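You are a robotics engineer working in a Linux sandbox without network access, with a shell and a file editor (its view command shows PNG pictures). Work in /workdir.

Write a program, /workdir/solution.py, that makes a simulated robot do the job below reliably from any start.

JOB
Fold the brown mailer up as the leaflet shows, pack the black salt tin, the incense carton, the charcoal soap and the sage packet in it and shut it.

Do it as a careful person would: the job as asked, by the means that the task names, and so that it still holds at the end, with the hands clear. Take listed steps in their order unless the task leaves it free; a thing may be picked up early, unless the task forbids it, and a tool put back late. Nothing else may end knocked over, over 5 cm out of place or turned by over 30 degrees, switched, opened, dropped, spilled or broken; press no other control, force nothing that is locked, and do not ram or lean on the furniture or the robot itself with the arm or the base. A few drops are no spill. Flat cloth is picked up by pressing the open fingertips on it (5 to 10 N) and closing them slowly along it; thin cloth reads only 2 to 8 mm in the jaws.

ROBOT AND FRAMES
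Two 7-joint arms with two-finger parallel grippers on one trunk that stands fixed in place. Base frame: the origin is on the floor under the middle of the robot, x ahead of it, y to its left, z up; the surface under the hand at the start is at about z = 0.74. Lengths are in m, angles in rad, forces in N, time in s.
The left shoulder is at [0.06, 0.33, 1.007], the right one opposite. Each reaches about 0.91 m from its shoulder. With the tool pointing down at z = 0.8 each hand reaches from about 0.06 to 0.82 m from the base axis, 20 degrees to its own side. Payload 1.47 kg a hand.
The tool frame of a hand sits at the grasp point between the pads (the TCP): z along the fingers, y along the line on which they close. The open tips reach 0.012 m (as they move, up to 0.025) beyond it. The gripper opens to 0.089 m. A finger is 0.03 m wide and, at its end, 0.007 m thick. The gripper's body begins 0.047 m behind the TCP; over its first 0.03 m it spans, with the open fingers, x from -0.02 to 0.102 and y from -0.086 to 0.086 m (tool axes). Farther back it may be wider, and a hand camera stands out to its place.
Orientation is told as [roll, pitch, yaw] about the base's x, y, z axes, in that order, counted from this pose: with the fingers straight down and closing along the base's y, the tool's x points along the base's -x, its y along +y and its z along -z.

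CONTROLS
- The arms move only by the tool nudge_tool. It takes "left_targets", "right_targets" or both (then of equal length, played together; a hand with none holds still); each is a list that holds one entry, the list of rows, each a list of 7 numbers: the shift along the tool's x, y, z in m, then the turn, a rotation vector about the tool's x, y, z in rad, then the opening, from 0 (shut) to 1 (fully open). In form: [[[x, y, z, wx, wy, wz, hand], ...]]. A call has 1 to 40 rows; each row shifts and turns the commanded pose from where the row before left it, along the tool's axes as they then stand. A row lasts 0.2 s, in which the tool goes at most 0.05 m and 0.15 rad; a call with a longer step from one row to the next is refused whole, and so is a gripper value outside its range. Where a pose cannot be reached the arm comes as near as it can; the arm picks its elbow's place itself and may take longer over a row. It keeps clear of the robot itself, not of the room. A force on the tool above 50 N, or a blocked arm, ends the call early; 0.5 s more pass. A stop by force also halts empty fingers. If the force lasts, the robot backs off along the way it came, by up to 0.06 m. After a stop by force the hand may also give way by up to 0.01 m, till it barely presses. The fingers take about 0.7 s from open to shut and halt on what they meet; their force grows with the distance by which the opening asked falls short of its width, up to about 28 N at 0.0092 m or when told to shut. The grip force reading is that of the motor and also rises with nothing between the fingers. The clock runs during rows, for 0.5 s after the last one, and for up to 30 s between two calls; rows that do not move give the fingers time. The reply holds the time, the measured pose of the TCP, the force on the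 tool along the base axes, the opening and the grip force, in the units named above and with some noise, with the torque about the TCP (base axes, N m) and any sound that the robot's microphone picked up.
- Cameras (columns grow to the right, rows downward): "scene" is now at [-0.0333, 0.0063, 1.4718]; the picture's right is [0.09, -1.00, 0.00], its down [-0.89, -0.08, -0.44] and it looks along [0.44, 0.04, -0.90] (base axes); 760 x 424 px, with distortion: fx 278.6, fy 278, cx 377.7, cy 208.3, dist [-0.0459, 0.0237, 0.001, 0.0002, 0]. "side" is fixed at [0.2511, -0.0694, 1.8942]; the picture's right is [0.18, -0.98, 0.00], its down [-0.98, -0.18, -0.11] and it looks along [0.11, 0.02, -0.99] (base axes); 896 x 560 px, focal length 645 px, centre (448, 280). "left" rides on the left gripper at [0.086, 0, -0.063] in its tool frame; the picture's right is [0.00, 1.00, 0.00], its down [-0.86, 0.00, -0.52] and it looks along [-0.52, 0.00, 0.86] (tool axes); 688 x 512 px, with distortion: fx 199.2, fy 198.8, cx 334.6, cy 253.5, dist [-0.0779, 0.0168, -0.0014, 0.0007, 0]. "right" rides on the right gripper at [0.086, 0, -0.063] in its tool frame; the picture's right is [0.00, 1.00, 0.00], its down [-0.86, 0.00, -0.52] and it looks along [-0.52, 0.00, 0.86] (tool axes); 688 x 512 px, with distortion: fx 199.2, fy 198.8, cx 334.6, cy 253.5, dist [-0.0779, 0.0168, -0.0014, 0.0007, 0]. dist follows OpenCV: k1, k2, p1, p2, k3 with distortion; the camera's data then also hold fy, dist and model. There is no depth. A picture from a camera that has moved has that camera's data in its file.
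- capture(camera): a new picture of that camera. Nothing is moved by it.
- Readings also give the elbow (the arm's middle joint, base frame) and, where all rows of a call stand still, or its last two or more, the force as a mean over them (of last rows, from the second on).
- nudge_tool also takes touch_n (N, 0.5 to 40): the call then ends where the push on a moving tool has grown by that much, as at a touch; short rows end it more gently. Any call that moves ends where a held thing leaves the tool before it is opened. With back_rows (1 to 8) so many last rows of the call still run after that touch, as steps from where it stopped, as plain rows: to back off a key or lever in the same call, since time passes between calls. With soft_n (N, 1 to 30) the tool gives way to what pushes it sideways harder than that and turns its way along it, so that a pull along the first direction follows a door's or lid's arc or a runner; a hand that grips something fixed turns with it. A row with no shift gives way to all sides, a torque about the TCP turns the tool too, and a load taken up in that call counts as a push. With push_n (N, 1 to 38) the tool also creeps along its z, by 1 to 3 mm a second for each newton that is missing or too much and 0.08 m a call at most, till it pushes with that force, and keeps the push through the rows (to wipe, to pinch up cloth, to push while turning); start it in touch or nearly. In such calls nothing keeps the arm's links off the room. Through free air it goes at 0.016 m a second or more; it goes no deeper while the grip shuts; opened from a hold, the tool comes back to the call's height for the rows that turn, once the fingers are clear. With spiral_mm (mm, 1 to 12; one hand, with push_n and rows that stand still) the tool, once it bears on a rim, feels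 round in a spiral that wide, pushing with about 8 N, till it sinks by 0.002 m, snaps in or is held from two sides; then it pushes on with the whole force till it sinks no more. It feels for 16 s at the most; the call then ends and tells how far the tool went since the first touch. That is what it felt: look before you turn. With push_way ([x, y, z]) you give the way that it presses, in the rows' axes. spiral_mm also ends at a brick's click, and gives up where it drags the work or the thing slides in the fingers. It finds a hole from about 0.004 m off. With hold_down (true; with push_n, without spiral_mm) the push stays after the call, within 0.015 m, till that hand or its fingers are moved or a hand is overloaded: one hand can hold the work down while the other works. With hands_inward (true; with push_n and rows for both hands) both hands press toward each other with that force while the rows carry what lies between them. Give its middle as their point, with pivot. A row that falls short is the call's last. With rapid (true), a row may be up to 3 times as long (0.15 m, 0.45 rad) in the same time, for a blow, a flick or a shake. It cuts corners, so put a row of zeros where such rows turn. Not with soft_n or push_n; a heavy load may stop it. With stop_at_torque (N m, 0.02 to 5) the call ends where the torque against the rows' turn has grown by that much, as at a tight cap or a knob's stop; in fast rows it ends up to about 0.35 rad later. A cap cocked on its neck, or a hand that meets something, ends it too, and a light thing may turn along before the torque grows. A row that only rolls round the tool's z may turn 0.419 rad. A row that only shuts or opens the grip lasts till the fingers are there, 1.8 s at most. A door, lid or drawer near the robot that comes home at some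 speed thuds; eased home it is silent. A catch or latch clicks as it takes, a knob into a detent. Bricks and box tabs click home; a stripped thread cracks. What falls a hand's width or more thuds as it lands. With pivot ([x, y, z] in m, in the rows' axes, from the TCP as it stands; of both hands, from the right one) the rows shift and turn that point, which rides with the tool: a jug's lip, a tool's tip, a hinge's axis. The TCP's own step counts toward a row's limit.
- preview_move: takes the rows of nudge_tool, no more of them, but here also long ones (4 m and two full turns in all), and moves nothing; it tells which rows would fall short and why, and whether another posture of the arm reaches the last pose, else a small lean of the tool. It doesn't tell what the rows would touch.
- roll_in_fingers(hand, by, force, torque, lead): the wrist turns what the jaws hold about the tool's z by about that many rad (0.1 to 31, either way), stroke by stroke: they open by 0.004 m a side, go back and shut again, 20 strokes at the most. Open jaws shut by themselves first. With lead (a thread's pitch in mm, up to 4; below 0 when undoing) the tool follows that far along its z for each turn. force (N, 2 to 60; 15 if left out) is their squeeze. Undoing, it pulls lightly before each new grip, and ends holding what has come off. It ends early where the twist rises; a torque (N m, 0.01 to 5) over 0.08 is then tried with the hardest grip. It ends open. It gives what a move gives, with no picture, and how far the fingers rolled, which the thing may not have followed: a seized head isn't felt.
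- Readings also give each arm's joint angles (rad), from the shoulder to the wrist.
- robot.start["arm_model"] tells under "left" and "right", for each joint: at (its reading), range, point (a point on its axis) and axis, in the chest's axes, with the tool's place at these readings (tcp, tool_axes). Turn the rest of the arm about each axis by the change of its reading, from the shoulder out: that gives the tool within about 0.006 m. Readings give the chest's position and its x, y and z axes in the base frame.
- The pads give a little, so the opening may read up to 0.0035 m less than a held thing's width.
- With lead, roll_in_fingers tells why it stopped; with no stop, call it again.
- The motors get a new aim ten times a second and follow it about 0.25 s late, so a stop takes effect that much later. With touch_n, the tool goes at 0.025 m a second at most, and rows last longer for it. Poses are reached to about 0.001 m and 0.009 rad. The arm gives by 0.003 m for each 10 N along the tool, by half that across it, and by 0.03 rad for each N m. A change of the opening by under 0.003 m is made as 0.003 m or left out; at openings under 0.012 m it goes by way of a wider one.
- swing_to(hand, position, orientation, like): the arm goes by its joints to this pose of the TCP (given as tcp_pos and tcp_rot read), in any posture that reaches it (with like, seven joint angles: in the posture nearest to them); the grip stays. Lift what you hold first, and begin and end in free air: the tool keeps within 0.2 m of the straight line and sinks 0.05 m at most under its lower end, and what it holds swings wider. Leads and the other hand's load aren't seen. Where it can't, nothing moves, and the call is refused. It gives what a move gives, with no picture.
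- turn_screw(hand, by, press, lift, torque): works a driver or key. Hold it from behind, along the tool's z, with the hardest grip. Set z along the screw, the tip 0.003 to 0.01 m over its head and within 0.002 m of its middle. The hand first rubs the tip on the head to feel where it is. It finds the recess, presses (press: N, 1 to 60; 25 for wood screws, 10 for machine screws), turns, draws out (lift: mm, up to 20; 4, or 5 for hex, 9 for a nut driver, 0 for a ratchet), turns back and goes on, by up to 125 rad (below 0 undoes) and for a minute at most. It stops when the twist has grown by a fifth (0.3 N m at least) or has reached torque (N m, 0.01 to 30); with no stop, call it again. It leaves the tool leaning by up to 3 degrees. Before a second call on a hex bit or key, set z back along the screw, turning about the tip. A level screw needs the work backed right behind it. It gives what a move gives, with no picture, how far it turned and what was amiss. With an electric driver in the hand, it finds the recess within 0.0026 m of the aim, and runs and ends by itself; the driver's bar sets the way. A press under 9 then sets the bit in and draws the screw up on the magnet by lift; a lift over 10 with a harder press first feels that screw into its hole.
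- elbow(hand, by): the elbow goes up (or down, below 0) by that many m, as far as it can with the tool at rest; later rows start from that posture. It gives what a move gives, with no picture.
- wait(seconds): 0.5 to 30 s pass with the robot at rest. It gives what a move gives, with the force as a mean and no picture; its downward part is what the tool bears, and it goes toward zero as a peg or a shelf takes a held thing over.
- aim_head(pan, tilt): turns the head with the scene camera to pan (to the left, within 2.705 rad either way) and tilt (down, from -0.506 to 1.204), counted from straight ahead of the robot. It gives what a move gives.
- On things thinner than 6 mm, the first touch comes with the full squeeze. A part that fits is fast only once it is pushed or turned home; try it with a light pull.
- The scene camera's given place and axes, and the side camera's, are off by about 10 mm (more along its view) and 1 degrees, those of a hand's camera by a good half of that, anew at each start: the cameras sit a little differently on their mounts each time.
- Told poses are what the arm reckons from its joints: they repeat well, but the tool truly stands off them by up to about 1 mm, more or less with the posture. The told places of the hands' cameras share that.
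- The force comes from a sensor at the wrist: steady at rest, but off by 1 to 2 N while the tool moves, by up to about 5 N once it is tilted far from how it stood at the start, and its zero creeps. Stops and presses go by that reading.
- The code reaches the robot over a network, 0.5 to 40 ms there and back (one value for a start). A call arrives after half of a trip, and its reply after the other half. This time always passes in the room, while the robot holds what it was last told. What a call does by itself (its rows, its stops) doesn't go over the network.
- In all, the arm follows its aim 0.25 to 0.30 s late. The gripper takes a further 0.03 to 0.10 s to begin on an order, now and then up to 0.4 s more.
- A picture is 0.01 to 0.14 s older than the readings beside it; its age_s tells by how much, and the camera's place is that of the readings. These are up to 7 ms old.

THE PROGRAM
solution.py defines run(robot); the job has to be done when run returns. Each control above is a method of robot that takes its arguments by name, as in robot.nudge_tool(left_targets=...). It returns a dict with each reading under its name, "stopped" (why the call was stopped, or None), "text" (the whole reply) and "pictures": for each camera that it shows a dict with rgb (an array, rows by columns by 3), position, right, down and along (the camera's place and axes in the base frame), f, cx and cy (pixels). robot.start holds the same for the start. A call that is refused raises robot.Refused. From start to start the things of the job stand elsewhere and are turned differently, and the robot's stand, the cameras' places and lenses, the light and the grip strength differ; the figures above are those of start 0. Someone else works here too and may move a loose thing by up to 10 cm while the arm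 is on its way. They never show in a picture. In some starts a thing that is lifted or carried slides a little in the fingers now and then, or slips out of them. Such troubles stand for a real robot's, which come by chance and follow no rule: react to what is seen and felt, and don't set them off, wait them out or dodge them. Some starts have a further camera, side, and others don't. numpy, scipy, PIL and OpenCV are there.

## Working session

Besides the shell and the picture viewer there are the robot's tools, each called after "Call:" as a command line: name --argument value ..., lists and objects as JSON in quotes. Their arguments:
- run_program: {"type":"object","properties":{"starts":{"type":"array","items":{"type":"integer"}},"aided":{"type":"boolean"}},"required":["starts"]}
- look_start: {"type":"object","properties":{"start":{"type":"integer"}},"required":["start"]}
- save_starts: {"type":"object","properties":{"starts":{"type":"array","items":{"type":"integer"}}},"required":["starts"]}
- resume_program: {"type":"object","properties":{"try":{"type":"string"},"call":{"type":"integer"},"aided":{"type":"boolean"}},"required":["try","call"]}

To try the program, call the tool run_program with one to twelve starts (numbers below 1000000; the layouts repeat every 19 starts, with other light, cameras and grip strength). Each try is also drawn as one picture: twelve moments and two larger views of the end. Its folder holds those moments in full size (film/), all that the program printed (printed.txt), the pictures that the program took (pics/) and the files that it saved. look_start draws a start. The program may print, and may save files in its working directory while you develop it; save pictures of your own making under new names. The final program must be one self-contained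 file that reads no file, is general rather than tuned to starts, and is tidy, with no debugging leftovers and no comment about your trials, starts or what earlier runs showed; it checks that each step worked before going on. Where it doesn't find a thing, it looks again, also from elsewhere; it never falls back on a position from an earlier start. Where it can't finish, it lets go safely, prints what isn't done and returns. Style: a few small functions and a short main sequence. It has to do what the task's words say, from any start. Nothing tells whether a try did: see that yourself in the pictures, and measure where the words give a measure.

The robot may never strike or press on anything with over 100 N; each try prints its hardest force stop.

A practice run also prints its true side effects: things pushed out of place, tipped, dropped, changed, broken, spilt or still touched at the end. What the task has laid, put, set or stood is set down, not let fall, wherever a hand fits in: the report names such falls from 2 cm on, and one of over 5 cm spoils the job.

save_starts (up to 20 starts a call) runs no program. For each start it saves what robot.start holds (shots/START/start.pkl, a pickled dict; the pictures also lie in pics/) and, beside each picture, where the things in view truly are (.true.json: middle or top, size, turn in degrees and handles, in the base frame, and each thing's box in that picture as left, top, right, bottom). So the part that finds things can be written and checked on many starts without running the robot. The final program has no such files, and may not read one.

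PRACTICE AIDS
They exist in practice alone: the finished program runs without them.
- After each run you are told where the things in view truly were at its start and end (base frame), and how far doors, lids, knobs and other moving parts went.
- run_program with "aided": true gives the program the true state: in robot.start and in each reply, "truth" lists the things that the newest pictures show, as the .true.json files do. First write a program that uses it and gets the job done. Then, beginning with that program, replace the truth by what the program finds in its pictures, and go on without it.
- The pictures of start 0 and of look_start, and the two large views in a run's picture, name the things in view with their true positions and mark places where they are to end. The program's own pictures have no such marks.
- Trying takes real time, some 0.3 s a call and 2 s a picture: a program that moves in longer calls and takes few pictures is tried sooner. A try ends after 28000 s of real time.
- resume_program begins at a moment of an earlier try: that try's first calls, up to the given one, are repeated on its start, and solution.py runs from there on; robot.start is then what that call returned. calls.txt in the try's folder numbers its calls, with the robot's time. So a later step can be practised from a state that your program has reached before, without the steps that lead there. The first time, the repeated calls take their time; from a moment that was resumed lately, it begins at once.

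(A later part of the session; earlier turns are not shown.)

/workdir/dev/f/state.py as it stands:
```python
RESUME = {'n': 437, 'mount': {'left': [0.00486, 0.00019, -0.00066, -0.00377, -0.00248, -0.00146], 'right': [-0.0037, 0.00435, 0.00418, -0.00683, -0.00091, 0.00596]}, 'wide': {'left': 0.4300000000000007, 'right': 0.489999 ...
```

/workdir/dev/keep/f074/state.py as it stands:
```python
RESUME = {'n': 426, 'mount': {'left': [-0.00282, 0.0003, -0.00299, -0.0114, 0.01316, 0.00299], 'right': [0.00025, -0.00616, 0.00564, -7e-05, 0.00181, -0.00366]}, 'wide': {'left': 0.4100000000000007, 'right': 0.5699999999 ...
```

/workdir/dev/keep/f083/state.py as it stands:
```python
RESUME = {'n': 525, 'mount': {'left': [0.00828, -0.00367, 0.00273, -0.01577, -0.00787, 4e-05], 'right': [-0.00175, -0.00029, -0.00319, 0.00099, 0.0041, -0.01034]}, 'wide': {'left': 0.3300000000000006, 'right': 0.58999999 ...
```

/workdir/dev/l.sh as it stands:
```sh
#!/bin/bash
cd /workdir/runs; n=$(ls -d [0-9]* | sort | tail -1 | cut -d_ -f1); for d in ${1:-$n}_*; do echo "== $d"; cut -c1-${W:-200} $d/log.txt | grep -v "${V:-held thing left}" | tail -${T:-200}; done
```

```bash
cd /workdir && cat dev/f/mailer.py dev/f/pack.py dev/f/frame.py
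```

```text
class Mailer(Frame):
    """The mailer as last seen: its origin is under the middle of its floor, u points to the lid, v to the left."""

    def __init__(self, b, place):
        super().__init__(place)
        self.b, self.angles = b, {}

    def look(self, expected=()):
        """Take a picture with each hand and bring the place up to date, given the creases' expected angles."""
        self.angles.update(expected)
        views = [self.b.view(h) for h in HANDS]
        starts = self.place, search_mailer(views, self.angles, self.place, vec(.1, .1, 32))
        near, far = (fit_mailer(views, start, self.angles, list(self.angles)) for start in starts)
        self.place = (far if far[0] > 1.3 * near[0] else near)[1]
        return views

    def measure(self, name, expected):
        """Look whether a crease rests at about the expected angle; returns that angle or the lesser one found."""
        before, views = self.place, self.look({name: expected})
        if crease_angle(views, self.place, self.angles, name, expected) != expected:
            self.place = before
            self.look({name: crease_angle(views, before, self.angles, name, expected)})
        return self.angles[name]

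    def covers(self, place, margin=0.):
        return (np.abs(np.subtract(place, self.place) @ self.R)[:2] < vec(.0563, .0932) + margin).all()


def survey(b, higher=0.):
    """Pictures of the whole table from both hands, each turned four ways."""
    views = []
    for hand in HANDS:
        b.rise(hand, TABLE + .38)
    for x, y, z, yaw in ((.36, .22, .39, 15), (.38, .25, .36, 90), (.36, .22, .29, 180), (.34, .18, .27, 270)):
        for hand in HANDS:
            b.swing(hand, Frame((0, 0, 0)).pose((x, SIDE[hand] * y, z + higher), SIDE[hand] * yaw, (0, 0), FULL))
        views += [b.view(h) for h in HANDS]
    return views


def calibrate(b, views):
    """Find the flat blank, and from its known shape how the cameras sit on the hands."""
    place = search_mailer(views[:2], {}, vec(.45, 0, 0), vec(.24, .4, 176))
    return fit_mailer(views, place, {}, mounts=list(b.mount.values()), spans=(12, 8, 4, 2, 2))[1]


def home(b, hand, M, yaw=None, over=.12):
    """Take a hand up and out to its own side, open it and set its posture afresh."""
    b.rise(hand, TABLE + over)
    p, R, gap = M.pose((-.03, SIDE[hand] * .26, .2), OUT[hand] if yaw is None else yaw, (0, 0), FULL)
    if abs(b.now[hand + '_joint angles'][6]) > 2:
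        b.travel(hand, [b.here(hand, (0, 0, max(0, p[2] - b.aim[hand][0][2])), gap)])
    else:
        Q = b.aim[hand][1]
        b.travel(hand, [(p, turned(np.cross(Q[:, 2], R[:, 2])) @ Q, gap)])
    b.swing(hand, (p, R, gap))


def slide(b, spots, path, force=6.5):
    """Press on the blank with both hands and take it along a path."""
    def poses(places, z):
        return {h: [Frame((*placed(spots[h], p), 0)).pose((0, 0, z[h]), OUT[h]) for p in places] for h in HANDS}

    b.go(poses(path[:1], dict.fromkeys(HANDS, .17)))
    for hand in HANDS:
        b.swing(hand, b.here(hand))
    b.go(poses(path[:1], dict.fromkeys(HANDS, .02)))
    b.go(poses(path[:1], dict.fromkeys(HANDS, -.005)), touch_n=3)
    z = {h: Frame(path[0]).tip(b.pose(h), 0)[2] for h in HANDS}
    for _ in range(3):
        z = {h: z[h] - (force - b.force(h)[2]) * .0004 for h in HANDS}
        b.go(poses(path[[0] * 3], z))
    b.go(poses(path, z), step=.005, touch_n=25)
    b.go(poses(path[-1:], dict.fromkeys(HANDS, .17)))


def make_room(b, M, room, first, later):
    """Slide the blank to where it can be folded, and first put aside what lies in the way."""
    for _ in range(20):
        for hand in HANDS:
            home(b, hand, Frame(first))
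        M.look()
        off = np.hypot(*(M.place - first)[:2]) > .01 or abs((M.place[2] + 180) % 360 - 180) > 3
        path = slide_path(room, M.place, first) if off else M.place[None]
        busy = np.vstack([placed(BLANK, p) for p in path] + [placed(BESIDE, later)])
        in_the_way = [g for g in room.goods if apart(g.place, busy) < .06]
        if in_the_way:
            park(b, M, room, in_the_way[0], busy)
        elif off:
            spots, path = stroke(room, path)
            if len(path) < 2:
                break
            slide(b, spots, path)
            M.place = path[-1]
        else:
            return
    raise Stuck('there is no room to fold the mailer')


def draw_near(b, M, place):
    """With its front wall up, the mailer can stand so near the table's edge that its far end is in easy reach."""
    for _ in range(3):
        if M.place[0] < place[0] + .012:
            return
        home(b, 'right', M)
        slide(b, {h: (0, SIDE[h] * .195) for h in HANDS}, np.linspace(M.place, place, 10))
        M.place = place
        for hand in HANDS:
            home(b, hand, M)
        M.look()
    raise Stuck('the mailer does not slide')


GRIP = .011         # height of the fingertips over the foot of a thing that they hold
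CARRY = .043        # and over the table while they carry it


class Slipped(Exception):
    """The thing has left the fingers."""


def grip_pose(good, place, z, gap):
    return Frame(place).pose((-good.ahead, 0, z), 0, (good.lean, 0), gap)


def cramped(M, room, points):
    """By how much these points of a hand come too near the walls, the leaflet or the mailer's upright parts."""
    mailer = edges(M.place, M.angles)[0]
    near = cKDTree(mailer * (mailer[:, 2:] > TABLE + .01)).query(points)[0].min()
    return max(0, .025 - room.free(points).min()) + max(0, .03 - near)


def best_grip(b, M, room, good, hand, spots=()):
    """The thing's place with the yaw at which the hand is freest, there and at any further spots."""
    others = [placed(along(g.outline, .01)[0], g.place) for g in room.others(good)] or [(0, 0)]

    def fault(yaw):
        total = .005 * abs((SIDE[hand] * yaw + 140) % 360 - 180) / 180
        for spot in (good.place, *spots):
            p, R, gap = grip_pose(good, (*spot[:2], yaw + b.arm[hand].swept(good.place, spot)), GRIP, min(good.width + .03, FULL))
            tips = p + vec(*[(x, y, .02) for x in (-.015, 0, .015) for y in (-gap / 2 - .006, gap / 2 + .006)]) @ R.T
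            total += cramped(M, room, np.vstack([tips, p + BODY @ R.T])) + max(0, .015 - apart(tips, np.vstack(others)).min())
            total += b.arm[hand].solve(p, R)[1]
        return total

    return vec(*good.place[:2], min(good.place[2] + np.arange(0, 360, 20 if good.round else 180), key=fault))


def hover(b, M, room, good, hand, spots):
    """Bring the open hand right over a thing, wherever it lies now; returns the place of the grip."""
    for _ in range(6):
        place = best_grip(b, M, room, good, hand, spots)
        b.rise(hand, TABLE + .21)
        b.swing(hand, grip_pose(good, place, .2, FULL))
        views = [b.view(hand)]
        b.move(hand, [grip_pose(good, place, .09, FULL)], touch_n=10)
        good.place = room.find(good, views + [b.view(hand)], place) or room.seek(good, survey(b, .05))
        turn = 0 if good.round else (good.place[2] - place[2] + 90) % 180 - 90
        if np.hypot(*np.subtract(good.place, place)[:2]) < .015 and abs(turn) < 12:
            return vec(*good.place[:2], place[2] + turn)
    raise Stuck(f'the {good.name} is out of reach')


def pick(b, M, room, good, hand, spots=()):
    """Grip a thing gently; returns the place of the grip."""
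    wide = min(good.width + .03, FULL)
    for _ in range(5):
        place = hover(b, M, room, good, hand, spots)
        b.move(hand, [grip_pose(good, place, .04, wide)])
        if b.move(hand, [grip_pose(good, place, GRIP, wide)], touch_n=6):
            continue
        b.move(hand, [b.here(hand, gap=good.width + .004)])
        for squeeze in (.003, .006):
            b.move(hand, [b.here(hand, gap=good.width - squeeze)] * 6)
            if b.now[hand + '_gripper_force'] > (12 if good.round else 3):
                break
        if b.holds(hand) and abs(b.now[hand + '_opening'] - good.width) < .005:
            b.carrying = hand
            return place
        b.move(hand, [b.here(hand, gap=wide)] * 3)
    raise Stuck(f'the {good.name} could not be picked up')


def carry(b, good, hand, way, **options):
    """Move with a thing in the fingers, and keep track of where it is."""
    (b.move if options else b.travel)(hand, way, **{'step': .02, **options})
    p, R = b.pose(hand)
    good.place = (*(p - R[:, 0] * good.ahead)[:2], np.degrees(np.arctan2(-R[0, 1], R[1, 1])))
    if not b.holds(hand):
        b.carrying = None
        raise Slipped


def set_down(b, good, hand, place, floor=0.):
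    """Lower a held thing till it stands, let go and rise; False if it is caught too high up to be let go."""
    carry(b, good, hand, [grip_pose(good, place, floor + CARRY, b.gap[hand])], touch_n=8)
    carry(b, good, hand, [grip_pose(good, place, floor + GRIP - .001, b.gap[hand])], step=.002, touch_n=4)
    if Frame(place).tip(b.pose(hand), good.width)[2] > floor + GRIP + HIGH + .004:
        return False
    b.carrying = None
    b.move(hand, [b.here(hand, gap=good.width + .005)] * 4)
    b.move(hand, [grip_pose(good, place, z, good.width + .005) for z in (.035, .09)], step=.01)
    return True


def park(b, M, room, good, busy):
    """Put a thing that lies in the way aside."""
    hand, spot = parking(room, good, busy)
    place = pick(b, M, room, good, hand, [spot])
    spot = (*spot, place[2] + b.arm[hand].swept(place, spot))
    with suppress(Slipped):
        carry(b, good, hand, [grip_pose(good, p, CARRY, b.gap[hand]) for p in (place, spot)])
        if not set_down(b, good, hand, spot):
            raise Stuck(f'the {good.name} could not be put aside')
        return
    hover(b, M, room, good, hand, ())


def bring(b, M, room, good, hand, place):
    """Carry a thing low over the table and round the lid to the side of the box, turn it square and lift it over the wall."""
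    s, gap = SIDE[hand], b.gap[hand]
    gate = M.pose((-.025, s * .255, CARRY + .005), s * 30, (good.lean, 0), gap)
    first, last = grip_pose(good, place, CARRY, gap), vec(*M.spot((-.025, s * .255))[:2])

    def route(via):
        return [first] + [grip_pose(good, (*p[:2], place[2] + b.arm[hand].swept(place, p)), CARRY, gap) for p in (via, last)]

    def fault(via):
        body = np.vstack([p + BODY @ R.T for (p, R, _), in b.steps({hand: route(via)}, .02, .13)])
        return cramped(M, room, body) + .02 * apart([place[:2], last], [via]).sum()

    carry(b, good, hand, route(min([last] + [M.spot((u, s * v)) for u in (.03, .07, .12, .2) for v in (.26, .29, .32)], key=fault)))
    b.swing(hand, gate)
    carry(b, good, hand, [b.here(hand)])
    carry(b, good, hand, [M.pose((-.03, s * .16, .09), s * 15, (good.lean, 0), gap), M.pose((-.025, s * .08, .09), 0, (good.lean, 0), gap),
                          grip_pose(good, M.spot(good.spot), .09, gap)])


def put_in(b, M, good, hand):
    """From over the box, set a thing down on its spot."""
    for _ in range(3):
        M.look()
        carry(b, good, hand, [grip_pose(good, M.spot(good.spot), .09, b.gap[hand])])
        if set_down(b, good, hand, M.spot(good.spot), BOARD):
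            return
        carry(b, good, hand, [b.here(hand, (0, 0, .04))])
    raise Stuck(f'the {good.name} does not go into the box')


def spread(b, hand, M):
    """Push the carton and the soap apart by opening the fingers between them, to make room for the tin."""
    def at(z, gap):
        return M.pose((.013, 0, z), 0, (-12.5, 0), gap)

    b.move(hand, [at(.05, 0)] * 4)
    if not b.move(hand, [at(.0145, 0)], touch_n=6):
        b.move(hand, [at(.0145, gap) for gap in np.linspace(.004, .056, 14).repeat(2)])
    b.move(hand, [at(.09, b.gap[hand])], step=.01)


def fell_inside(b, M, room, good, hand):
    """After a slip: whether the thing has come down in the box."""
    b.rise(hand, TABLE + .16)
    seen = room.find(good, M.look()[::-SIDE[hand]], good.place)
    return M.covers(seen) if seen else M.covers(good.place, .02)


def pack(b, M, room, good):
    """Put a thing on its spot in the box."""
    for _ in range(5):
        hand = 'left' if good.place[1] > M.place[1] else 'right'
        place, inside = pick(b, M, room, good, hand), True
        try:
            bring(b, M, room, good, hand, place)
            put_in(b, M, good, hand)
            if 'soap' in good.name:
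                spread(b, hand, M)
            b.move(hand, [b.here(hand, M.R @ vec(-.025, 0, .025))])
        except Slipped:
            inside = fell_inside(b, M, room, good, hand)
        home(b, hand, M, SIDE[hand] * 40)
        if inside:
            good.place = None
            return
    raise Stuck(f'the {good.name} could not be packed')


class Frame:
    """Axes u, v, z at a place (x, y, yaw) on the table."""

    def __init__(self, place):
        self.place = np.array(place, float)

    @property
    def R(self):
        return rot('z', self.place[2])

    def point(self, u, v, z):
        return vec(*self.place[:2], TABLE) + self.R @ vec(u, v, z)

    def spot(self, at):
        return vec(*self.point(*at, 0)[:2], self.place[2])

    def pose(self, at, yaw=0, lean=(0, 0), gap=0., finger=0):
        """The pose that puts a fingertip (-1, 1, or 0 for between them) at a point; the wrist leans toward u, v."""
        R = self.R @ turned(np.radians([-lean[1], lean[0], 0])) @ rot('z', yaw) @ DOWN
        return self.point(*at) - R @ vec(0, finger * gap / 2, reach(gap)), R, gap

    def tip(self, pose, gap, finger=0):
        return self.R.T @ (pose[0] + pose[1] @ vec(0, finger * gap / 2, reach(gap)) - self.point(0, 0, 0))


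class Crease:
    """A level crease of the mailer, worked by the outer finger of a hand that closes across it."""

    def __init__(self, frame, at, out, yaw):
        self.frame, self.at, self.out, self.yaw = frame, vec(*at), vec(*out), yaw
        self.finger = np.sign(rot('z', yaw)[:2, 1] @ self.out)

    def place(self, d, z, lean=3, gap=FULL):
        return self.frame.pose((*(self.at + self.out * d), z), self.yaw, self.out * lean, gap, self.finger)

    def arc(self, r, deg, lean=3, gap=FULL, z=0.):
        return self.place(r * np.cos(np.radians(deg)), z + r * np.sin(np.radians(deg)), lean, gap)

    def tip(self, pose, gap=FULL):
        p = self.frame.tip(pose, gap, self.finger)
        return (p[:2] - self.at) @ self.out, p[2]
```

```bash
cd /workdir && cat dev/f/see.py dev/f/room.py
```

```text
TABLE = .74         # height of the table top
BOARD = .003        # thickness of the mailer's board


def mirrored(half):
    return half + [(u, -v) for u, v in half[::-1]]


# The blank, laid flat: for each panel the one it hangs on, a point and the direction of that crease, and its outline.
PANELS = {
    'floor': (None, None, None, mirrored([(-.0563, .0932), (.0563, .0932)])),
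    'front': ('floor', (-.0563, 0), (0, 1), mirrored([(-.111, .003), (-.1195, .01), (-.1195, .0898), (-.0563, .0898)])),
    'back': ('floor', (.0563, 0), (0, -1), mirrored([(.0563, .0898), (.1195, .0898)])),
    'lid': ('back', (.1195, 0), (0, -1), mirrored([(.1195, .082), (.229, .082)])),
    'tuck': ('lid', (.229, 0), (0, -1), mirrored([(.229, .077), (.269, .077), (.28, .072), (.2855, .061)]))}
for side, s in SIDE.items():
    for name, parent, outline in (
            ('wall', 'floor', [(-.058, .0932), (-.058, .1564), (.058, .1564), (.058, .0932)]),
            ('rim', side + ' wall', [(-.054, .1564), (-.054, .1631), (.054, .1631), (.054, .1564)]),
            ('lining', side + ' rim', [(-.054, .1631), (-.0505, .225), (.0505, .225), (.054, .1631)]),
            ('front ear', 'front', [(-.1163, .0898), (-.1163, .12), (-.1, .1423), (-.06, .1423), (-.06, .0898)]),
            ('back ear', 'back', [(.06, .0898), (.06, .1423), (.1, .1423), (.1163, .12), (.1163, .0898)]),
            ('wing', 'lid', [(.1215, .082), (.127, .101), (.137, .114), (.153, .127), (.169, .136), (.204, .136), (.2215, .082)])):
        PANELS[f'{side} {name}'] = (parent, (0, s * outline[0][1]), (s, 0), [(u, s * v) for u, v in outline[::s]])


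def along(outline, step):
    """Points along a clockwise outline, and the outward direction at each."""
    points, outward = [], []
    for a, b in zip(np.array(outline), np.roll(outline, -1, 0)):
        n = int(max(1, np.linalg.norm(b - a) / step))
        points += [(*(a + (b - a) * (i + .5) / n), 0) for i in range(n)]
        outward += [vec(a[1] - b[1], b[0] - a[0], 0) / np.linalg.norm(b - a)] * n
    return np.array(points), np.array(outward)


EDGES = {name: along(panel[3], .005) for name, panel in PANELS.items()}


def panels(place, angles):
    """Axes and origin of each panel, with the floor at place (x, y, yaw) and the creases folded by these angles."""
    out = {'floor': (rot('z', place[2]), vec(*place[:2], TABLE + BOARD / 2))}
    for name, (parent, point, axis, _) in list(PANELS.items())[1:]:
        (R, t), Q, point = out[parent], turned(np.radians(angles.get(name, 0)) * vec(*axis, 0)), vec(*point, 0)
        out[name] = R @ Q, t + R @ (point - Q @ point)
    return out


def edges(place, angles):
    """Points on all panels' edges, with the outward direction and the panel's normal at each."""
    parts = [(EDGES[n][0] @ R.T + t, EDGES[n][1] @ R.T, np.tile(R[:, 2], (len(EDGES[n][0]), 1))) for n, (R, t) in panels(place, angles).items()]
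    return [np.vstack(p) for p in zip(*parts)]


class View:
    """A picture from a hand's camera. Its mounting error (shift and turn) is shared by all its views."""

    def __init__(self, picture, mount):
        self.mount, self.position = mount, np.array(picture['position'])
        self.axes = np.array([picture[k] for k in ('right', 'down', 'along')])
        self.focal, self.centre = vec(picture['f'], picture.get('fy', picture['f'])), vec(picture['cx'], picture['cy'])
        self.dist = picture.get('dist', [0] * 5)
        self.rgb = cv2.GaussianBlur(picture['rgb'].astype(np.float32), (0, 0), .6)
        red, _, blue = cv2.split(self.rgb)
        self.brown, self.shade = (red - blue) / (red + blue + 40), np.log(self.rgb + 20)
        table = self.sample(self.shade, self.project(np.mgrid[.3:.7:20j, -.5:.5:50j, TABLE:1].T.reshape(1, -1, 3)))[0]
        table = table[table[:, 1] > 4.5]
        if len(table):
            self.shade -= np.median(table[np.argsort(table[:, 0] - table[:, 2])[:len(table) // 2 + 1]], 0)

    def project(self, points):
        X = ((points - self.position) @ self.axes.T - self.mount[:3]) @ turned(self.mount[3:])
        x, y = (X[..., i] / np.maximum(X[..., 2], .01) for i in (0, 1))
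        (k1, k2, p1, p2, k3), r = self.dist, x * x + y * y
        bent = np.stack([x * k + 2 * p1 * x * y + p2 * (r + 2 * x * x), y * k + p1 * (r + 2 * y * y) + 2 * p2 * x * y], -1)
        return np.clip(bent * self.focal + self.centre, -2000, 2000)

    def sample(self, image, pixels):
        """The image's values at these pixels; NaN beyond its border."""
        grid = pixels.reshape(-1, pixels.shape[-2], 2).astype(np.float32)
        out = cv2.remap(image, grid, None, cv2.INTER_LINEAR, borderValue=[np.nan] * 4)
        return out.reshape(pixels.shape[:-1] + image.shape[2:])

    def across(self, points, outward, normal):
        """Pixels of edge points, and the outward direction across the edge in the picture."""
        at = self.project(points)
        run = self.project(points + np.cross(normal, outward) * 1e-4) - at
        way = run[..., ::-1] * (1, -1) / (np.linalg.norm(run, axis=-1, keepdims=True) + 1e-12)
        return at, way * np.sign(((self.project(points + outward * 1e-4) - at) * way).sum(-1, keepdims=True))

    def cover(self, points):
        """The part of the picture that the panels with these edge points fill."""
        cover = np.zeros_like(self.brown)
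        for part in np.split(self.project(points), np.cumsum([len(e[0]) for e in EDGES.values()])[:-1]):
            cv2.fillConvexPoly(cover, cv2.convexHull(np.round(part * 16).astype(np.int32)), 1, shift=4)
        return cover

    def outline(self, place, angles, span):
        """Match the mailer's outline with the brown in the picture: which edge points, on which face, lie where."""
        points, outward, normal = edges(place, angles)
        at, way = self.across(points, outward, normal)
        face = np.sign(((self.project(points + normal * 1e-4) - at) * way).sum(1, keepdims=True)) * BOARD / 2
        at, steps = self.project(points + normal * face), np.arange(-span - 1.5, span + 1.6, .5)
        line = at[:, None] + way[:, None] * steps[:, None]
        brown = self.sample(self.brown, line)
        fall = np.nan_to_num(brown[:, :-4] - brown[:, 4:])
        best = fall[:, 1:-1].argmax(1) + 1
        a, b, c = (fall[np.arange(len(at)), best + i] for i in (-1, 0, 1))
        offset = steps[best + 2] + .25 * (c - a) / np.maximum(2 * b - a - c, 1e-6)
        good = (b > .06) & (b >= np.maximum(a, c)) & (self.sample(self.cover(points), line)[:, steps >= 2].max(1) == 0)
        return good, face[good], (at + way * offset[:, None])[good], way[good]

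    @cached_property
    def grain(self):
        """Direction (doubled) and strength of the edges on and round the brown parts of the picture."""
        down, right = np.gradient(self.shade, axis=(0, 1))
        slope, near = right + 1j * down, cv2.dilate((self.brown > .15).astype(np.uint8), np.ones((3, 3)))
        edge = (slope ** 2).sum(-1) / ((np.abs(slope) ** 2).sum(-1) + .1 ** 2) * near
        return np.dstack([edge.real, edge.imag]).astype(np.float32)

    @cached_property
    def board(self):
        """Above 0 where the picture shows board, below where it doesn't; 0 on the black fingers and the hand below them."""
        return np.clip((self.brown - .14) / .05, -.5, 1) * (self.rgb.max(-1) > 50) * (np.arange(len(self.rgb)) < 400)[:, None]

    def panel_score(self, frames, name):
        """How well the picture shows those of a panel's free edges that no other panel hides."""
        (R, t), (flat, outward), (hinge, axis) = frames[name], EDGES[name], PANELS[name][1:3]
        points, outward = flat @ R.T + t, outward @ R.T
        seen = np.abs((flat[:, :2] - hinge) @ axis[::-1]) > .012
        for other, (Q, origin) in frames.items():
            p, eye = (points - origin) @ Q, (self.position - origin) @ Q
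            k = p[:, 2:] / (p[:, 2:] - eye[2] + 1e-12)
            seen &= (k[:, 0] < .01) | (k[:, 0] > 1) | ((((p + (eye - p) * k)[:, None] - EDGES[other][0]) * EDGES[other][1]).sum(-1).max(1) > 0)
        at, way = self.across(points, outward, R[:, 2])
        length = np.linalg.norm(self.project(points + np.cross(R[:, 2], outward) * .005) - at, axis=1)
        grain = np.nan_to_num(self.sample(self.grain, at[:, None] + way[:, None] * np.arange(-2, 3)[:, None])) @ (1, 1j)
        return (((grain * (way @ (1, -1j))[:, None] ** 2).real.max(1) - .25) * np.minimum(length, 5))[seen].sum()


def fit_mailer(views, place, angles, loose=(), mounts=(), spans=(10, 5, 3, 2)):
    """Bring the model's outline onto the pictures, freeing the place, the loose angles and the given camera mounts.

    Returns how many points of the outline fit, and the place."""
    angles, count = dict(angles), len(loose)
    first = np.r_[place, [angles[n] for n in loose], np.ravel(mounts)]
    scale = np.r_[.03, .03, 15, [.8] * count, [.02, .02, .02, .04, .04, .04] * len(mounts)]

    def misses(x, matches, slack):
        state = first + x * scale
        angles.update(zip(loose, state[3:]))
        for mount, value in zip(mounts, state[3 + count:].reshape(-1, 6)):
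            mount[:] = value
        points, _, normal = edges(state[:3], angles)
        miss = np.concatenate([((v.project(points[good] + normal[good] * face) - at) * way).sum(1)
                               for v, (good, face, at, way) in zip(views, matches)])
        return np.r_[x, np.sign(miss) * slack * np.sqrt(np.log1p((miss / slack) ** 2))]

    x = np.zeros(len(first))
    for span in spans:
        matches = [v.outline((first + x * scale)[:3], angles, span) for v in views]
        x = least_squares(misses, x, args=(matches, span / 4), max_nfev=10).x
        miss = misses(x, matches, span)[len(x):]
    return (np.abs(miss) < 1).sum(), (first + x * scale)[:3]


def crease_angle(views, place, angles, name, expected):
    """The angle of a crease at which the panels that hang on it match the pictures best; in doubt the expected."""
    def hanging(top):
        return [top] + [low for n, panel in PANELS.items() if panel[0] == top for low in hanging(n)]

    def score(angle):
        frames = panels(place, {**angles, name: angle})
        area = sum((view.cover(edges(place, {**angles, name: angle})[0]) * view.board).sum() for view in views)
        return sum(view.panel_score(frames, n) for view in views for n in hanging(name)) + area / 30 + 20 * (angle >= expected - 9)

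    best = max(range(expected + 9, -10, -3), key=score)
    return best if best < expected - 9 else expected


def search_mailer(views, angles, place, spread):
    """Rough place of the mailer within this spread (x, y, yaw): where brown lies inside its edges and none outside."""
    points, outward, _ = (part[::7] for part in edges((0, 0, 0), angles))
    for step in (vec(.02, .02, 8), vec(.005, .005, 2)):
        xs, ys, yaws = (np.arange(c - h, c + h + d / 2, d) for c, h, d in zip(place, spread, step))
        shifts, best = np.stack(np.meshgrid(xs, ys, [0]), -1).reshape(-1, 1, 3), -np.inf
        probes = np.vstack([points - outward * step[0] * .8, points + outward * step[0] * .8])
        for yaw in yaws:
            brown = np.array([v.sample(v.brown, v.project(probes @ rot('z', yaw).T + shifts)) for v in views])
            score = np.nan_to_num(np.clip(brown / .1 - 1, 0, 1), nan=.5).sum(0) @ np.repeat([1, -.6], len(points))
            if score.max() > best:
                best, place = score.max(), vec(*shifts[score.argmax(), 0, :2], yaw)
        spread = step
    return place


def block(long, wide):
    return mirrored([(-long / 2, wide / 2), (long / 2, wide / 2)])


def placed(points, place):
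    return np.array(points)[..., :2] @ rot('z', place[2])[:2, :2].T + place[:2]


class Map:
    """What the views show of a level patch, seen from straight above: its edges and its colour."""

    def __init__(self, views, centre, half, z, cell):
        axes = [np.arange(c - h, c + h, cell) for c, h in zip(centre, half)]
        self.cell, self.grid = cell, np.stack(np.meshgrid(*axes, [z], indexing='ij'), -1)[:, :, 0]
        shades = np.array([view.sample(view.shade, view.project(self.grid)) for view in views])
        slope = (np.gradient(shades, axis=1) + 1j * np.gradient(shades, axis=2)) * (1 / cell)
        edges = (slope ** 2).sum(-1) * (1 / ((np.abs(slope) ** 2).sum(-1) + 30 ** 2))
        self.edges = np.nansum(edges, 0) / np.maximum(np.isfinite(edges).sum(0), 1)
        self.colour = np.ma.median(np.ma.masked_invalid(shades), 0).filled(0)

    def like(self, colour):
        """How near each spot comes to this colour, from 0 to 1; brightness counts less, as things may glare."""
        off = cv2.GaussianBlur(self.colour, (0, 0), .005 / self.cell) - colour
        light = off.mean(-1)
        return 1 / (1 + ((off - light[..., None]) ** 2).sum(-1) / .12 ** 2 + (light / .4) ** 2)

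    def match(self, outline, yaws, tint=None, allowed=1, sides=1):
        """Score and place (x, y, yaw) at which an outline (its weakest of so many sides) fits the edges, and its area a tint."""
        def total(image, kernel):
            return cv2.filter2D(image.astype(np.float32), -1, kernel.astype(np.float32), borderType=cv2.BORDER_CONSTANT)

        def agreement(rim):
            return (total(self.edges.real, rim.real) + total(self.edges.imag, rim.imag)) / np.abs(rim).sum()

        size, best = int(np.linalg.norm(outline, axis=1).max() / self.cell) + 3, (-1, None)
        for yaw in yaws:
            area = np.zeros((2 * size + 1,) * 2, np.float32)
            corners = placed(outline, vec(0, 0, yaw)) / self.cell + size
            cv2.fillPoly(area, [np.round(corners[:, ::-1] * 16).astype(np.int32)], 1, shift=4)
            slope = np.dstack(np.gradient(cv2.GaussianBlur(area, (0, 0), .7))) @ (1, 1j)
            side = np.round((np.angle(slope, deg=True) - yaw) / 90) % sides
            score = np.min([agreement(slope ** 2 * (side == i)) for i in range(sides)], 0) * allowed
            if tint is not None:
                score *= total(tint, area / area.sum())
            if score.max() > best[0]:
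                best = score.max(), vec(*self.grid.reshape(-1, 3)[score.argmax(), :2], yaw)
        return best


class Good:
    """One of the things to be packed: its shape and colour, how it is held and where it goes."""

    def __init__(self, name, outline, colour, width, spot, ahead, lean):
        self.name, self.outline, self.colour, self.width = name, outline, colour, width
        self.spot, self.ahead, self.lean = spot, ahead, lean
        self.round, self.place = len(outline) > 4, None


HIGH = .019         # height of all four things
DISC = [(.0215 * np.cos(a), -.0215 * np.sin(a)) for a in np.arange(24) * np.pi / 12]     # the label on the tin
DESK, STAND = (.58, 1.23), (.193, .42)      # sizes of the table and of the leaflet's foot


def goods():
    """In the order of packing. The jaws close along each outline's second axis; colours are relative to the table's."""
    return [Good('incense carton', block(.066, .036), (-.12, -.39, -.1), .036, (.016, .031), .012, -8),
            Good('charcoal soap', block(.06, .038), (.12, .12, .09), .038, (.018, -.031), .012, -9),
            Good('sage packet', block(.03, .072), (-.09, 0, -.21), .072, (-.031, 0), 0, 0),
            Good('black salt tin', DISC, (-.58, -.65, -.77), .049, (.016, 0), 0, -15)]


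def apart(points, others):
    """Distance from each point to the nearest of the others, seen from above."""
    return cKDTree(np.reshape(others, (-1, np.shape(others)[-1]))[:, :2]).query(np.array(points)[..., :2])[0]


BODY = vec(*[(x, s * y, z) for s in (1, -1) for x, y, z in (        # corners of a hand and its camera, in tool axes
    (.105, .022, -.056), (.018, .086, -.045), (-.018, .086, -.045), (.037, .05, -.077), (-.058, .02, -.077), (-.04, .05, -.077))])
BLANK = edges((0, 0, 0), {})[0][::3]
BESIDE = np.mgrid[-.05:.131:.02, -.32:.321:.02].T.reshape(-1, 2)    # where the hands work low down beside the mailer


class Room:
    """The table, the walls round it, the leaflet's stand and the things to be packed."""

    def __init__(self, views, blank):
        self.goods = goods()
        top = Map(views, (.5, 0), (.45, .85), TABLE, .005)
        self.desk = top.match(block(*DESK), [0])[1]
        self.front = self.desk[0] - DESK[0] / 2
        warm = np.clip((top.colour[..., 0] - top.colour[..., 2]) / .1, 0, 1) * (apart(top.grid, placed(BLANK, blank)) > .055)
        on_desk = (np.abs(top.grid[..., :2] - self.desk[:2]) < np.subtract(DESK, STAND) / 2 + .02).all(-1)
        self.stand = top.match(block(*STAND), range(-30, 31, 2), warm, on_desk)[1] - (.01, -.007, 0)

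    def free(self, points):
        """How far points keep from the walls and the leaflet, which leans back."""
        h = points[..., 2] - TABLE if points.shape[-1] > 2 else 0
        u, v = np.moveaxis((points[..., :2] - self.stand[:2]) @ rot('z', self.stand[2])[:2, :2], -1, 0)
        leaflet = np.maximum(np.maximum(.5 * h - u - STAND[0] / 2, np.abs(v) - STAND[1] / 2), h - .28)
        return np.minimum(leaflet, np.minimum(self.front + DESK[0] - points[..., 0], DESK[1] / 2 - np.abs(points[..., 1] - self.desk[1])))

    def others(self, good):
        return [g for g in self.goods if g is not good and g.place is not None]

    def find(self, good, views, centre=None):
        """Look for a thing's top on the whole table, or round a spot that the last view shows best; its place, or None."""
        top = Map(views, *((self.desk, np.divide(DESK, 2)) if centre is None else (centre, (.15, .15))), TABLE + HIGH, .0025)
        allowed = (self.free(top.grid) > .02) & (apart(top.grid, [(0, 0, 0)] + [g.place for g in self.others(good)]) > .03)
        score, place = top.match(good.outline, [0] if good.round else range(0, 180, 10), top.like(good.colour), allowed, 4)
        if score < .1:
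            return None
        top = Map(views if centre is None else views[-1:], place, (.06, .06), TABLE + HIGH, .0007)
        return tuple(top.match(good.outline, [0] if good.round else place[2] + np.arange(-8, 9, 2), None, apart(top.grid, [place]) < .008)[1])

    def seek(self, good, views):
        place = self.find(good, views)
        if place is None:
            raise Stuck(f'the {good.name} is not to be seen')
        return place


def arm_length(hand, points):
    return apart(points, [(.06, SIDE[hand] * .33)])


def work_places(room):
    """Where the mailer is best folded, in easy reach and with room for the hands: while its front wall lies flat, and after."""
    def first(place):
        return vec(max(place[0], room.front + .14), *place[1:])

    def fault(place):
        sides = room.free(placed([(u, v) for u in (-.05, .09) for v in np.arange(-.3, .41, .05)], place)).min()
        near, far = arm_length('left', placed([(-.095, .128), (.3, .025)], place))
        lacks = .02 - sides, .035 - room.free(placed(BLANK, first(place))).min(), far - .69, (.28 - near) * .3
        return np.maximum(0, lacks).sum() + .02 * np.hypot(2 * (place[0] - .39), place[1] - .04)

    best = min((vec(room.front + x, y, 0) for x in np.arange(.09, .205, .01) for y in np.arange(.03, .2, .01)), key=fault)
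    return first(best), best


def slide_path(room, start, end):
    """Places through which the flat blank can slide, bowed aside as far as the leaflet and the walls demand."""
    end = end + (0, 0, 360 * np.round((start[2] - end[2]) / 360))
    t = np.linspace(0, 1, 25)[:, None]
    bow = np.minimum(1, 4 * np.minimum(t, 1 - t))

    def fault(path):
        points = np.array([placed(BLANK[::2], p) for p in path])
        free, over = room.free(points).min(1), room.front - points[..., 0].min(1)
        return (np.maximum(0, min(.02, free[0]) - free).sum() + np.maximum(0, over - max(.05, over[0])).sum() * .3
                + .02 * np.linalg.norm(np.diff(path[:, :2], axis=0), axis=1).sum())

    return min((start + (end - start) * t + bow * (x, y, 0) for x in np.arange(-4, 4) * .025 for y in np.arange(-2, 7) * .025), key=fault)


PRESS = [(-.09, .05), (-.09, -.05), (.175, 0), (.255, 0), (0, .195), (0, -.195), (0, .125), (0, -.125)]


def stroke(room, path):
    """Two spots on the blank for the left and the right hand, and how much of the path they can take it along."""
    def usable(hand, spot):
        at = np.array([placed(spot, p) for p in path])
        p, R, _ = Frame((0, 0, 0)).pose((0, 0, 0), OUT[hand])
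        body = (p + BODY * (1, .6, 1) @ R.T) + np.pad(at, ((0, 0), (0, 1)))[:, None]
        return ((at[:, 0] > room.front + .03) & (room.free(body).min(1) > .025) & (np.abs(arm_length(hand, at) - .47) < .21)
                & (SIDE[hand] * at[:, 1] > -.12)), at

    options = []
    for a, c in permutations(PRESS, 2):
        (left, p), (right, q) = usable('left', a), usable('right', c)
        span = np.linalg.norm(p[0] - q[0])
        good = left & right & (p[:, 1] - q[:, 1] > .16) & (np.abs(path[:, 2] - path[0, 2]) < 50) & (span > .24)
        options.append((np.cumprod(good).sum(), span, a, c))
    count, _, a, c = max(options)
    return {'left': a, 'right': c}, path[:count]


def parking(room, good, busy):
    """The nearest free spot for a thing that lies in the way, and the hand that reaches both."""
    spots = np.mgrid[room.front + .05:.7:.01, -.55:.55:.01].T.reshape(-1, 2)
    others, options = [g.place for g in room.goods if g is not good], []
    for hand in HANDS:
        lacks = [3 * (.08 - apart(spots, busy)), .11 - apart(spots, others), .14 - room.free(spots), np.abs(arm_length(hand, spots) - .48) - .15,
                 -.05 - SIDE[hand] * spots[:, 1], -.05 - SIDE[hand] * good.place[1], arm_length(hand, good.place) - .68]
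        fault = sum(np.maximum(0, lack) for lack in lacks) + .02 * apart(spots, [good.place])
        options.append((fault.min(), hand, spots[fault.argmin()]))
    return min(options)[1:]
```

```bash
cd /workdir && dev/q.sh 088 16 | tail -40; cat dev/q.sh dev/res.py dev/mkf.sh; ls runs | tail
```

```text
== 088_start16
work (array([0.44, 0.08, 0.  ]), array([0.41, 0.08, 0.  ])) desk [0.59 0.07 0.  ] stand [ 0.75  -0.308  4.   ]
99 slide (-0.09, 0.05), (0, -0.195)} [  0.58    0.186 -70.027] [  0.506   0.136 -20.425]
117 slide (0, 0.195), (0, -0.195)} [  0.514   0.138 -34.144] [0.44 0.08 0.  ]
134 slide (0, 0.195), (0, -0.195)} [ 0.448  0.092 -6.78 ] [0.44 0.08 0.  ]
218 slide (0, 0.195), (0, -0.195)} [ 0.444  0.085 -2.12 ] [0.41 0.08 0.  ]
376 pry slipped
  #480 lock: heard: click, click
495  e[0.5 2.6 0.4] lbe=90/90 lfe=90/90 ll=86/90 lr=94/90 lw=90/90
  #508 lock: heard: click, click
701 shut/tuck_in e[-0.7 -1.  -0.2] back=91/89 front=91/90 lid=77/68 tuck=73/100
710 shut e[-1.2  1.2  0.8] lid=52/90
711 crease lid 54
711 crease lid 54
723 crease lid 54
723 crease lid 54
735 crease lid 54
735 crease lid 54
Stopped: the "lid" crease does not stay folded. Not done: shut the mailer.
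#!/bin/bash
# short log: drop routine lines
cd /workdir/runs; n=$(ls -d [0-9]* | sort | tail -1 | cut -d_ -f1)
for d in ${1:-$n}_start${2:-*}; do echo "== $d"; python3 - $d/log.txt <<'P'
import sys,re
for l in open(sys.argv[1]):
    l=l.rstrip()
    m=re.search(r'e ?\[ *([-\d. e+]+)\]',l)
    if m and not l.startswith('Stopped') and '#' not in l:
        v=[abs(float(x)) for x in m[1].split()]
        odd=[k for k,a,b in re.findall(r'(\w+)=(-?\d+)/(-?\d+)',l) if abs(int(a)-int(b))>8 and k!='rw']
        if (v[0]<2.6 and v[1]<2.6 and v[2]<(3.1 if 'find' in l else 1.1)) and not odd: continue
    if re.search(r'crease (front 77|back 75|.* ear 82|.* wall 47|.* wing 89|lid 68|lid 90)$',l) or 'calibrate' in l or 'held ' in l[:10] or ' pick ' in l: continue
    print(l[:200].replace("{'left': ",'').replace("'right': ",'').replace('; the commanded pose is now the measured one',''))
P
done
"""res.py RUN N [fit] -> dev/f/state.py with the state at the last look up to call N"""
from calls import *
run,n=sys.argv[1],int(sys.argv[2]); L=[c for c in stream('/workdir/runs/%s/calls.pk'%run) if 'look' in c and c['look']<=n]
A={}
for c in L: A.update({k:v for k,v in c['true'][1].items() if abs(v)>2 or k in A})
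c=L[-1]; li=lambda x:None if x is None else np.round(x,5).tolist()
fit=len(sys.argv)>3
S=dict(n=n,mount={h:li(m) for h,m in c['mount'].items()},wide={h:float(c.get('wide',{}).get(h,.45)) for h in HANDS},place=li(c['place'] if fit or c['true'][0] is None else c['true'][0]),
  angles={k:float(v) for k,v in (c['angles'] if fit else {**c['angles'],**A}).items()},room=c.get('room') and (li(c['room'][0]),li(c['room'][1]),[li(p) for p in c['room'][2]]))
open('/workdir/dev/f/state.py','w').write('RESUME = %r\n'%S); print(c['look'],c['who'],S['place'],{k:round(v) for k,v in S['angles'].items()})
#!/bin/bash
cd /workdir/dev/f; cat core.py frame.py see.py room.py mailer.py pack.py fold.py shut.py main.py "$@" > /workdir/solution.py; python3 -m py_compile /workdir/solution.py && echo ok
086_start14
087_start6
088_start11
088_start16
088_start18
088_start2
088_start3
089_start18
090_start18
091_start18
```

```bash
cd /workdir; dev/l.sh 088 2>/dev/null | awk '/== 088_start16/{f=1} /== 088_start18/{f=0} f' | tail -32; dev/py dev/calls.py 088_start16 684 712 r
```

```text
565 pack/put_in e[-0.4  0.1  0.2] 
    held charcoal soap [ 4.4 -0.3  4.5] 0
582 find sage packet e [0.4 1.  0. ]
586 pick sage packet right [   0.39   -0.4  -114.  ] 0.0712 6.9
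592 pack/put_in e[-0.5 -0.3  0.2] 
    held sage packet [ 1.2 -0.3  5.5] 0
605 find black salt tin e [0.1 0.5 0. ]
609 pick black salt tin left [ 0.478  0.477 47.643] 0.0481 18.6
615 pack/put_in e[0.9 1.  0.6] 
    held black salt tin [3.1 0.1 6.5] 0
635 shut/fold_wing/hold_wall e[-0.2 -0.4  0.1] 
651 shut e[ 0.1  0.6 -0.4] lg=91/89
652 crease left wing 89
663 shut/fold_wing/hold_wall e[ 1.   1.4 -0.5] 
679 shut e[-0.1  2.2 -0. ] rg=93/89
680 crease right wing 89
688 shut e[-0.9 -0.8  0.1] 
701 shut/tuck_in e[-0.7 -1.  -0.2] back=91/89 front=91/90 lid=77/68 tuck=73/100
702 crease lid 68
710 shut e[-1.2  1.2  0.8] lid=52/90
711 crease lid 54
711 crease lid 54
713 shut e[-1.1  0.7  0.7] 
722 shut e[-1.2  1.3  0.8] 
723 crease lid 54
723 crease lid 54
725 shut e[-1.2  0.9  0.8] 
734 shut e[-1.   1.1  0.5] 
735 crease lid 54
735 crease lid 54
737 shut e[-1.2  1.1  0.5] 
Stopped: the "lid" crease does not stay folded. Not done: shut the mailer.
684 settle nu |r tip[ -18.7 -257.2  200.3] g89 F[-0.5  0.   0.1]
685 settle nu |r tip[ -18.7 -257.2  200.2] g89 F[-0.2 -0.1 -0.1]
686 back_stop nu |r tip[ -18.7 -257.2  200.2] g89 F[-0.5  0.1  0.2]
  look 688 [0.401 0.076 0.   ] {'back': 90, 'lid': 2, 'left back ear': 90, 'left wing': 91, 'left lining': 85, 'left rim': 94, 'right back ear': 90, 'left wall': 90, 'right wing': 93, 'right lining': 86}
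690 swing sw |r tip[ -30.2 -200.2  282.7] g89 F[-0.5  0.   0.3]
691 swing nu |r tip[ -30.2 -200.2  270. ] g30 F[-0.4  0.1  0.2]
692 settle nu |r tip[ 46.2  -1.2 250.1] g30 F[-0.2  0.   0.2]
693 settle nu |r tip[ 45.1  -0.8 248.5] g30 F[-0.5  0.   0.3]
694 tuck_in nu |r tip[ 45.9  -0.3 234.4] g30 F[-0.3  0.   0.7]
695 touch nu |r tip[ 45.7  -0.4 230. ] g30 F[-0.8  0.   0.9]
696 lead_lid nu |r tip[-85.9  -0.5  68.5] g30 F[-2.4  0.2  1.5]
697 lead_lid nu |r tip[-62.2   0.9  86.5] g30 F[-7.8 -0.4  4.1]
698 lead_lid nu |r tip[-66.9   1.4  66.5] g30 F[-10.   -0.8   5.9]
699 lead_lid nu |r tip[-74.9  -0.4  65.5] g30 F[-2.8  0.1  1.1]
  look 701 [0.404 0.076 1.   ] {'tuck': 73, 'back': 91, 'front': 91, 'lid': 77, 'left back ear': 90, 'left wing': 91, 'left lining': 85, 'right back ear': 90, 'left rim': 94, 'left front ear': 90, 'left wall': 90}
703 press_lid nu |r tip[-30.9  -0.8 139.9] g30 F[-0.4  0.4  1. ]
704 press_lid nu |r tip[-36.   -0.5  69.3] g30 F[-0.5  0.8  1.4]
705 press_lid wa |r tip[-35.9  -0.4  69.7] g30 F[-0.5  0.   1.6]
706 travel nu |r tip[-36.5  -0.7 145.7] g30 F[-0.6 -0.1  0.2]
707 travel nu |r tip[-35.5  -1.4 199.4] g88 F[-0.1  0.  -0.2]
708 swing sw |r tip[ -32.2 -260.2  199.5] g88 F[-0.6  0.2  0.3]
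  look 710 [0.402 0.076 1.   ] {'back': 91, 'lid': 52, 'left back ear': 90, 'right back ear': 90, 'left wing': 91, 'left lining': 85, 'left rim': 94, 'left wall': 90, 'right wing': 93, 'right lining': 86, 'right rim': 93}
```

```bash
cd /workdir && cat dev/calls.py dev/sh.py; ls runs/088_start16 runs/088_start16/pics | tail -30; tail -50 runs/088_start16/calls.txt | cut -c1-160 | head -5
```

```text
import pickle, sys, numpy as np
np.set_printoptions(suppress=True, precision=3, linewidth=220)
src=''.join(open('/workdir/dev/f/%s.py'%f).read() for f in 'core frame see'.split()); exec(src)
def stream(p):
    out=[]
    with open(p,'rb') as f:
        while True:
            try: out.append(pickle.load(f))
            except Exception: return out
def pose(c,h): return np.array(c[h+'_tcp_pos']), Rotation.from_euler('xyz', c[h+'_tcp_rot']).as_matrix() @ DOWN
if __name__=='__main__':
    run,a,b=sys.argv[1],int(sys.argv[2]),int(sys.argv[3]); hands=sys.argv[4] if len(sys.argv)>4 else 'lr'; M=Frame((0,0,0))
    for c in stream('/workdir/runs/%s/calls.pk'%run):
        if 'look' in c:
            if c['true'][0] is not None: M=Frame(c['true'][0])
            if a<=c['look']<=b: print('  look',c['look'],c['true'][0],{k:round(v) for k,v in c['true'][1].items() if abs(v)>2})
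        elif a<=c['n']<=b:
            s='%d %s %s'%(c['n'],c['who'].split('/')[-1],c['call'][:2])
            for h in HANDS:
                if h[0] in hands:
                    g=c[h+'_opening']; s+=' |%s tip%s g%.0f F%s'%(h[0],np.round(M.tip(pose(c,h),g)*1e3,1),g*1e3,np.round(M.R.T@c[h+'_force'],1))
                    if 'j' in hands: s+=' q'+str(np.round(c[h+'_joint angles'],2))
            print(s)
import sys
from calls import *
def load(run):
    S=stream('/workdir/runs/%s/shots.pk'%run)
    for s in S: s['pic']['rgb']=cv2.imdecode(s['png'],1)
    return S
def looks(run): return [c for c in stream('/workdir/runs/%s/calls.pk'%run) if 'look' in c]
def draw(im,view,place,angles,col,k=1):
    for n,(R,t) in panels(place,angles).items():
        P=view.project(EDGES[n][0]@R.T+t); cv2.polylines(im,[np.round(((P+.5)*k-.5)*16).astype(np.int32)],True,col,1,cv2.LINE_AA,4)
def tile(ims,n=2):
    ims=list(ims)
    while len(ims)%n: ims.append(np.zeros_like(ims[0]))
    return np.vstack([np.hstack(ims[i:i+n]) for i in range(0,len(ims),n)])
def save(im,p='/workdir/tmp/v.png'): cv2.imwrite(p,im[...,::-1])
if __name__=='__main__':
    ims=[]
    for a in sys.argv[1:]:
        run,ns=a.split(':'); S=load(run)
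        for n in ns.split(','):
            for s in S:
                if s['n']==int(n):
                    im=s['pic']['rgb'].copy()
                    if im.shape[:2]!=(512,688): im=cv2.resize(im,(688,512))
                    cv2.putText(im,'%s %s %s'%(run,n,s['hand']),(5,18),0,.6,(255,0,0),2); ims.append(im)
    save(tile(ims,2 if len(ims)<=4 else 3))
770_left.json
770_left.png
771_right.json
771_right.png
772_side.json
772_side.png
780_left.json
780_left.png
781_right.json
781_right.png
782_side.json
782_side.png
783_left.json
783_left.png
784_right.json
784_right.png
785_side.json
785_side.png
792_left.json
792_left.png
793_right.json
793_right.png
794_side.json
794_side.png
795_left.json
795_left.png
796_right.json
796_right.png
797_side.json
797_side.png
693 1153.6 s nudge_tool
694 1154.4 s nudge_tool
695 1155.5 s nudge_tool
696 1165.7 s nudge_tool
697 1175.2 s nudge_tool
```

```bash
cd /workdir && dev/py dev/sh.py 088_start16:700,701,702,709,710,711; for r in 088_start11 088_start3 084_start1 084_start6 084_start8; do echo $r; dev/py dev/calls.py $r 0 2000 r | grep -A1 -E 'lead_lid' | cut -c1-110; done
```

```text
088_start11
685 lead_lid nu |r tip[-87.    0.2  67.6] g30 F[-2.8  0.5  0.8]
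686 lead_lid nu |r tip[-60.6   0.6  84.8] g30 F[-3.6  0.4  0.8]
687 lead_lid nu |r tip[-64.3   0.8  63.3] g30 F[-2.9 -0.3  0.5]
688 lead_lid nu |r tip[-75.3   0.7  64.8] g30 F[-0.6 -0.2 -0.6]
  look 690 [ 0.384  0.034 -1.   ] {'tuck': 104, 'back': 90, 'front': 90, 'lid': 68, 'left back ear': 90, 'left
088_start3
622 lead_lid nu |r tip[-86.5  -0.   68.9] g30 F[-2.7  1.1  1.4]
623 lead_lid nu |r tip[-60.5   0.1  85.8] g30 F[-3.2  1.3  1.8]
624 lead_lid nu |r tip[-64.1   0.   63.7] g30 F[-2.8  1.7  1.2]
625 lead_lid nu |r tip[-75.5  -0.3  65.6] g30 F[0.3 1.2 0.3]
  look 627 [0.381 0.035 2.   ] {'tuck': 104, 'back': 90, 'front': 90, 'lid': 68, 'left back ear': 90, 'right b
084_start1
656 lead_lid nu |r tip[-86.5  -3.1  68. ] g30 F[-1.7  0.5  1.7]
657 lead_lid nu |r tip[-60.3  -1.9  85.6] g30 F[-2.4  0.9  1.9]
658 lead_lid nu |r tip[-63.9  -2.3  63.8] g30 F[-2.6  1.2  1.5]
659 lead_lid nu |r tip[-75.4  -3.3  65.5] g30 F[0.1 0.2 0.3]
  look 661 [0.382 0.03  0.   ] {'tuck': 104, 'back': 90, 'front': 90, 'lid': 68, 'left back ear': 90, 'right b
084_start6
689 lead_lid nu |r tip[-86.8  -1.8  68. ] g30 F[-2.5  0.1  1.3]
690 lead_lid nu |r tip[-60.7  -0.3  84.9] g30 F[-3.9 -0.5  1. ]
691 lead_lid nu |r tip[-64.5  -0.8  63.3] g30 F[-3.3  0.   0.8]
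692 lead_lid nu |r tip[-76.3  -1.2  65.5] g30 F[-0.7 -0.  -0.2]
  look 694 [0.377 0.03  0.   ] {'tuck': 104, 'back': 90, 'front': 90, 'lid': 68, 'left back ear': 90, 'left wi
084_start8
665 lead_lid nu |r tip[-86.4  -0.9  68.4] g30 F[-1.6  0.5  1. ]
666 lead_lid nu |r tip[-60.5  -0.4  85.5] g30 F[-3.   0.2  0.9]
667 lead_lid nu |r tip[-64.1  -0.6  64. ] g30 F[-2.3  0.9  0.4]
668 lead_lid nu |r tip[-74.6  -0.9  65.6] g30 F[ 0.5  0.5 -0.7]
  look 670 [0.355 0.021 5.   ] {'tuck': 103, 'back': 90, 'front': 90, 'lid': 69, 'left back ear': 90, 'left wi
```

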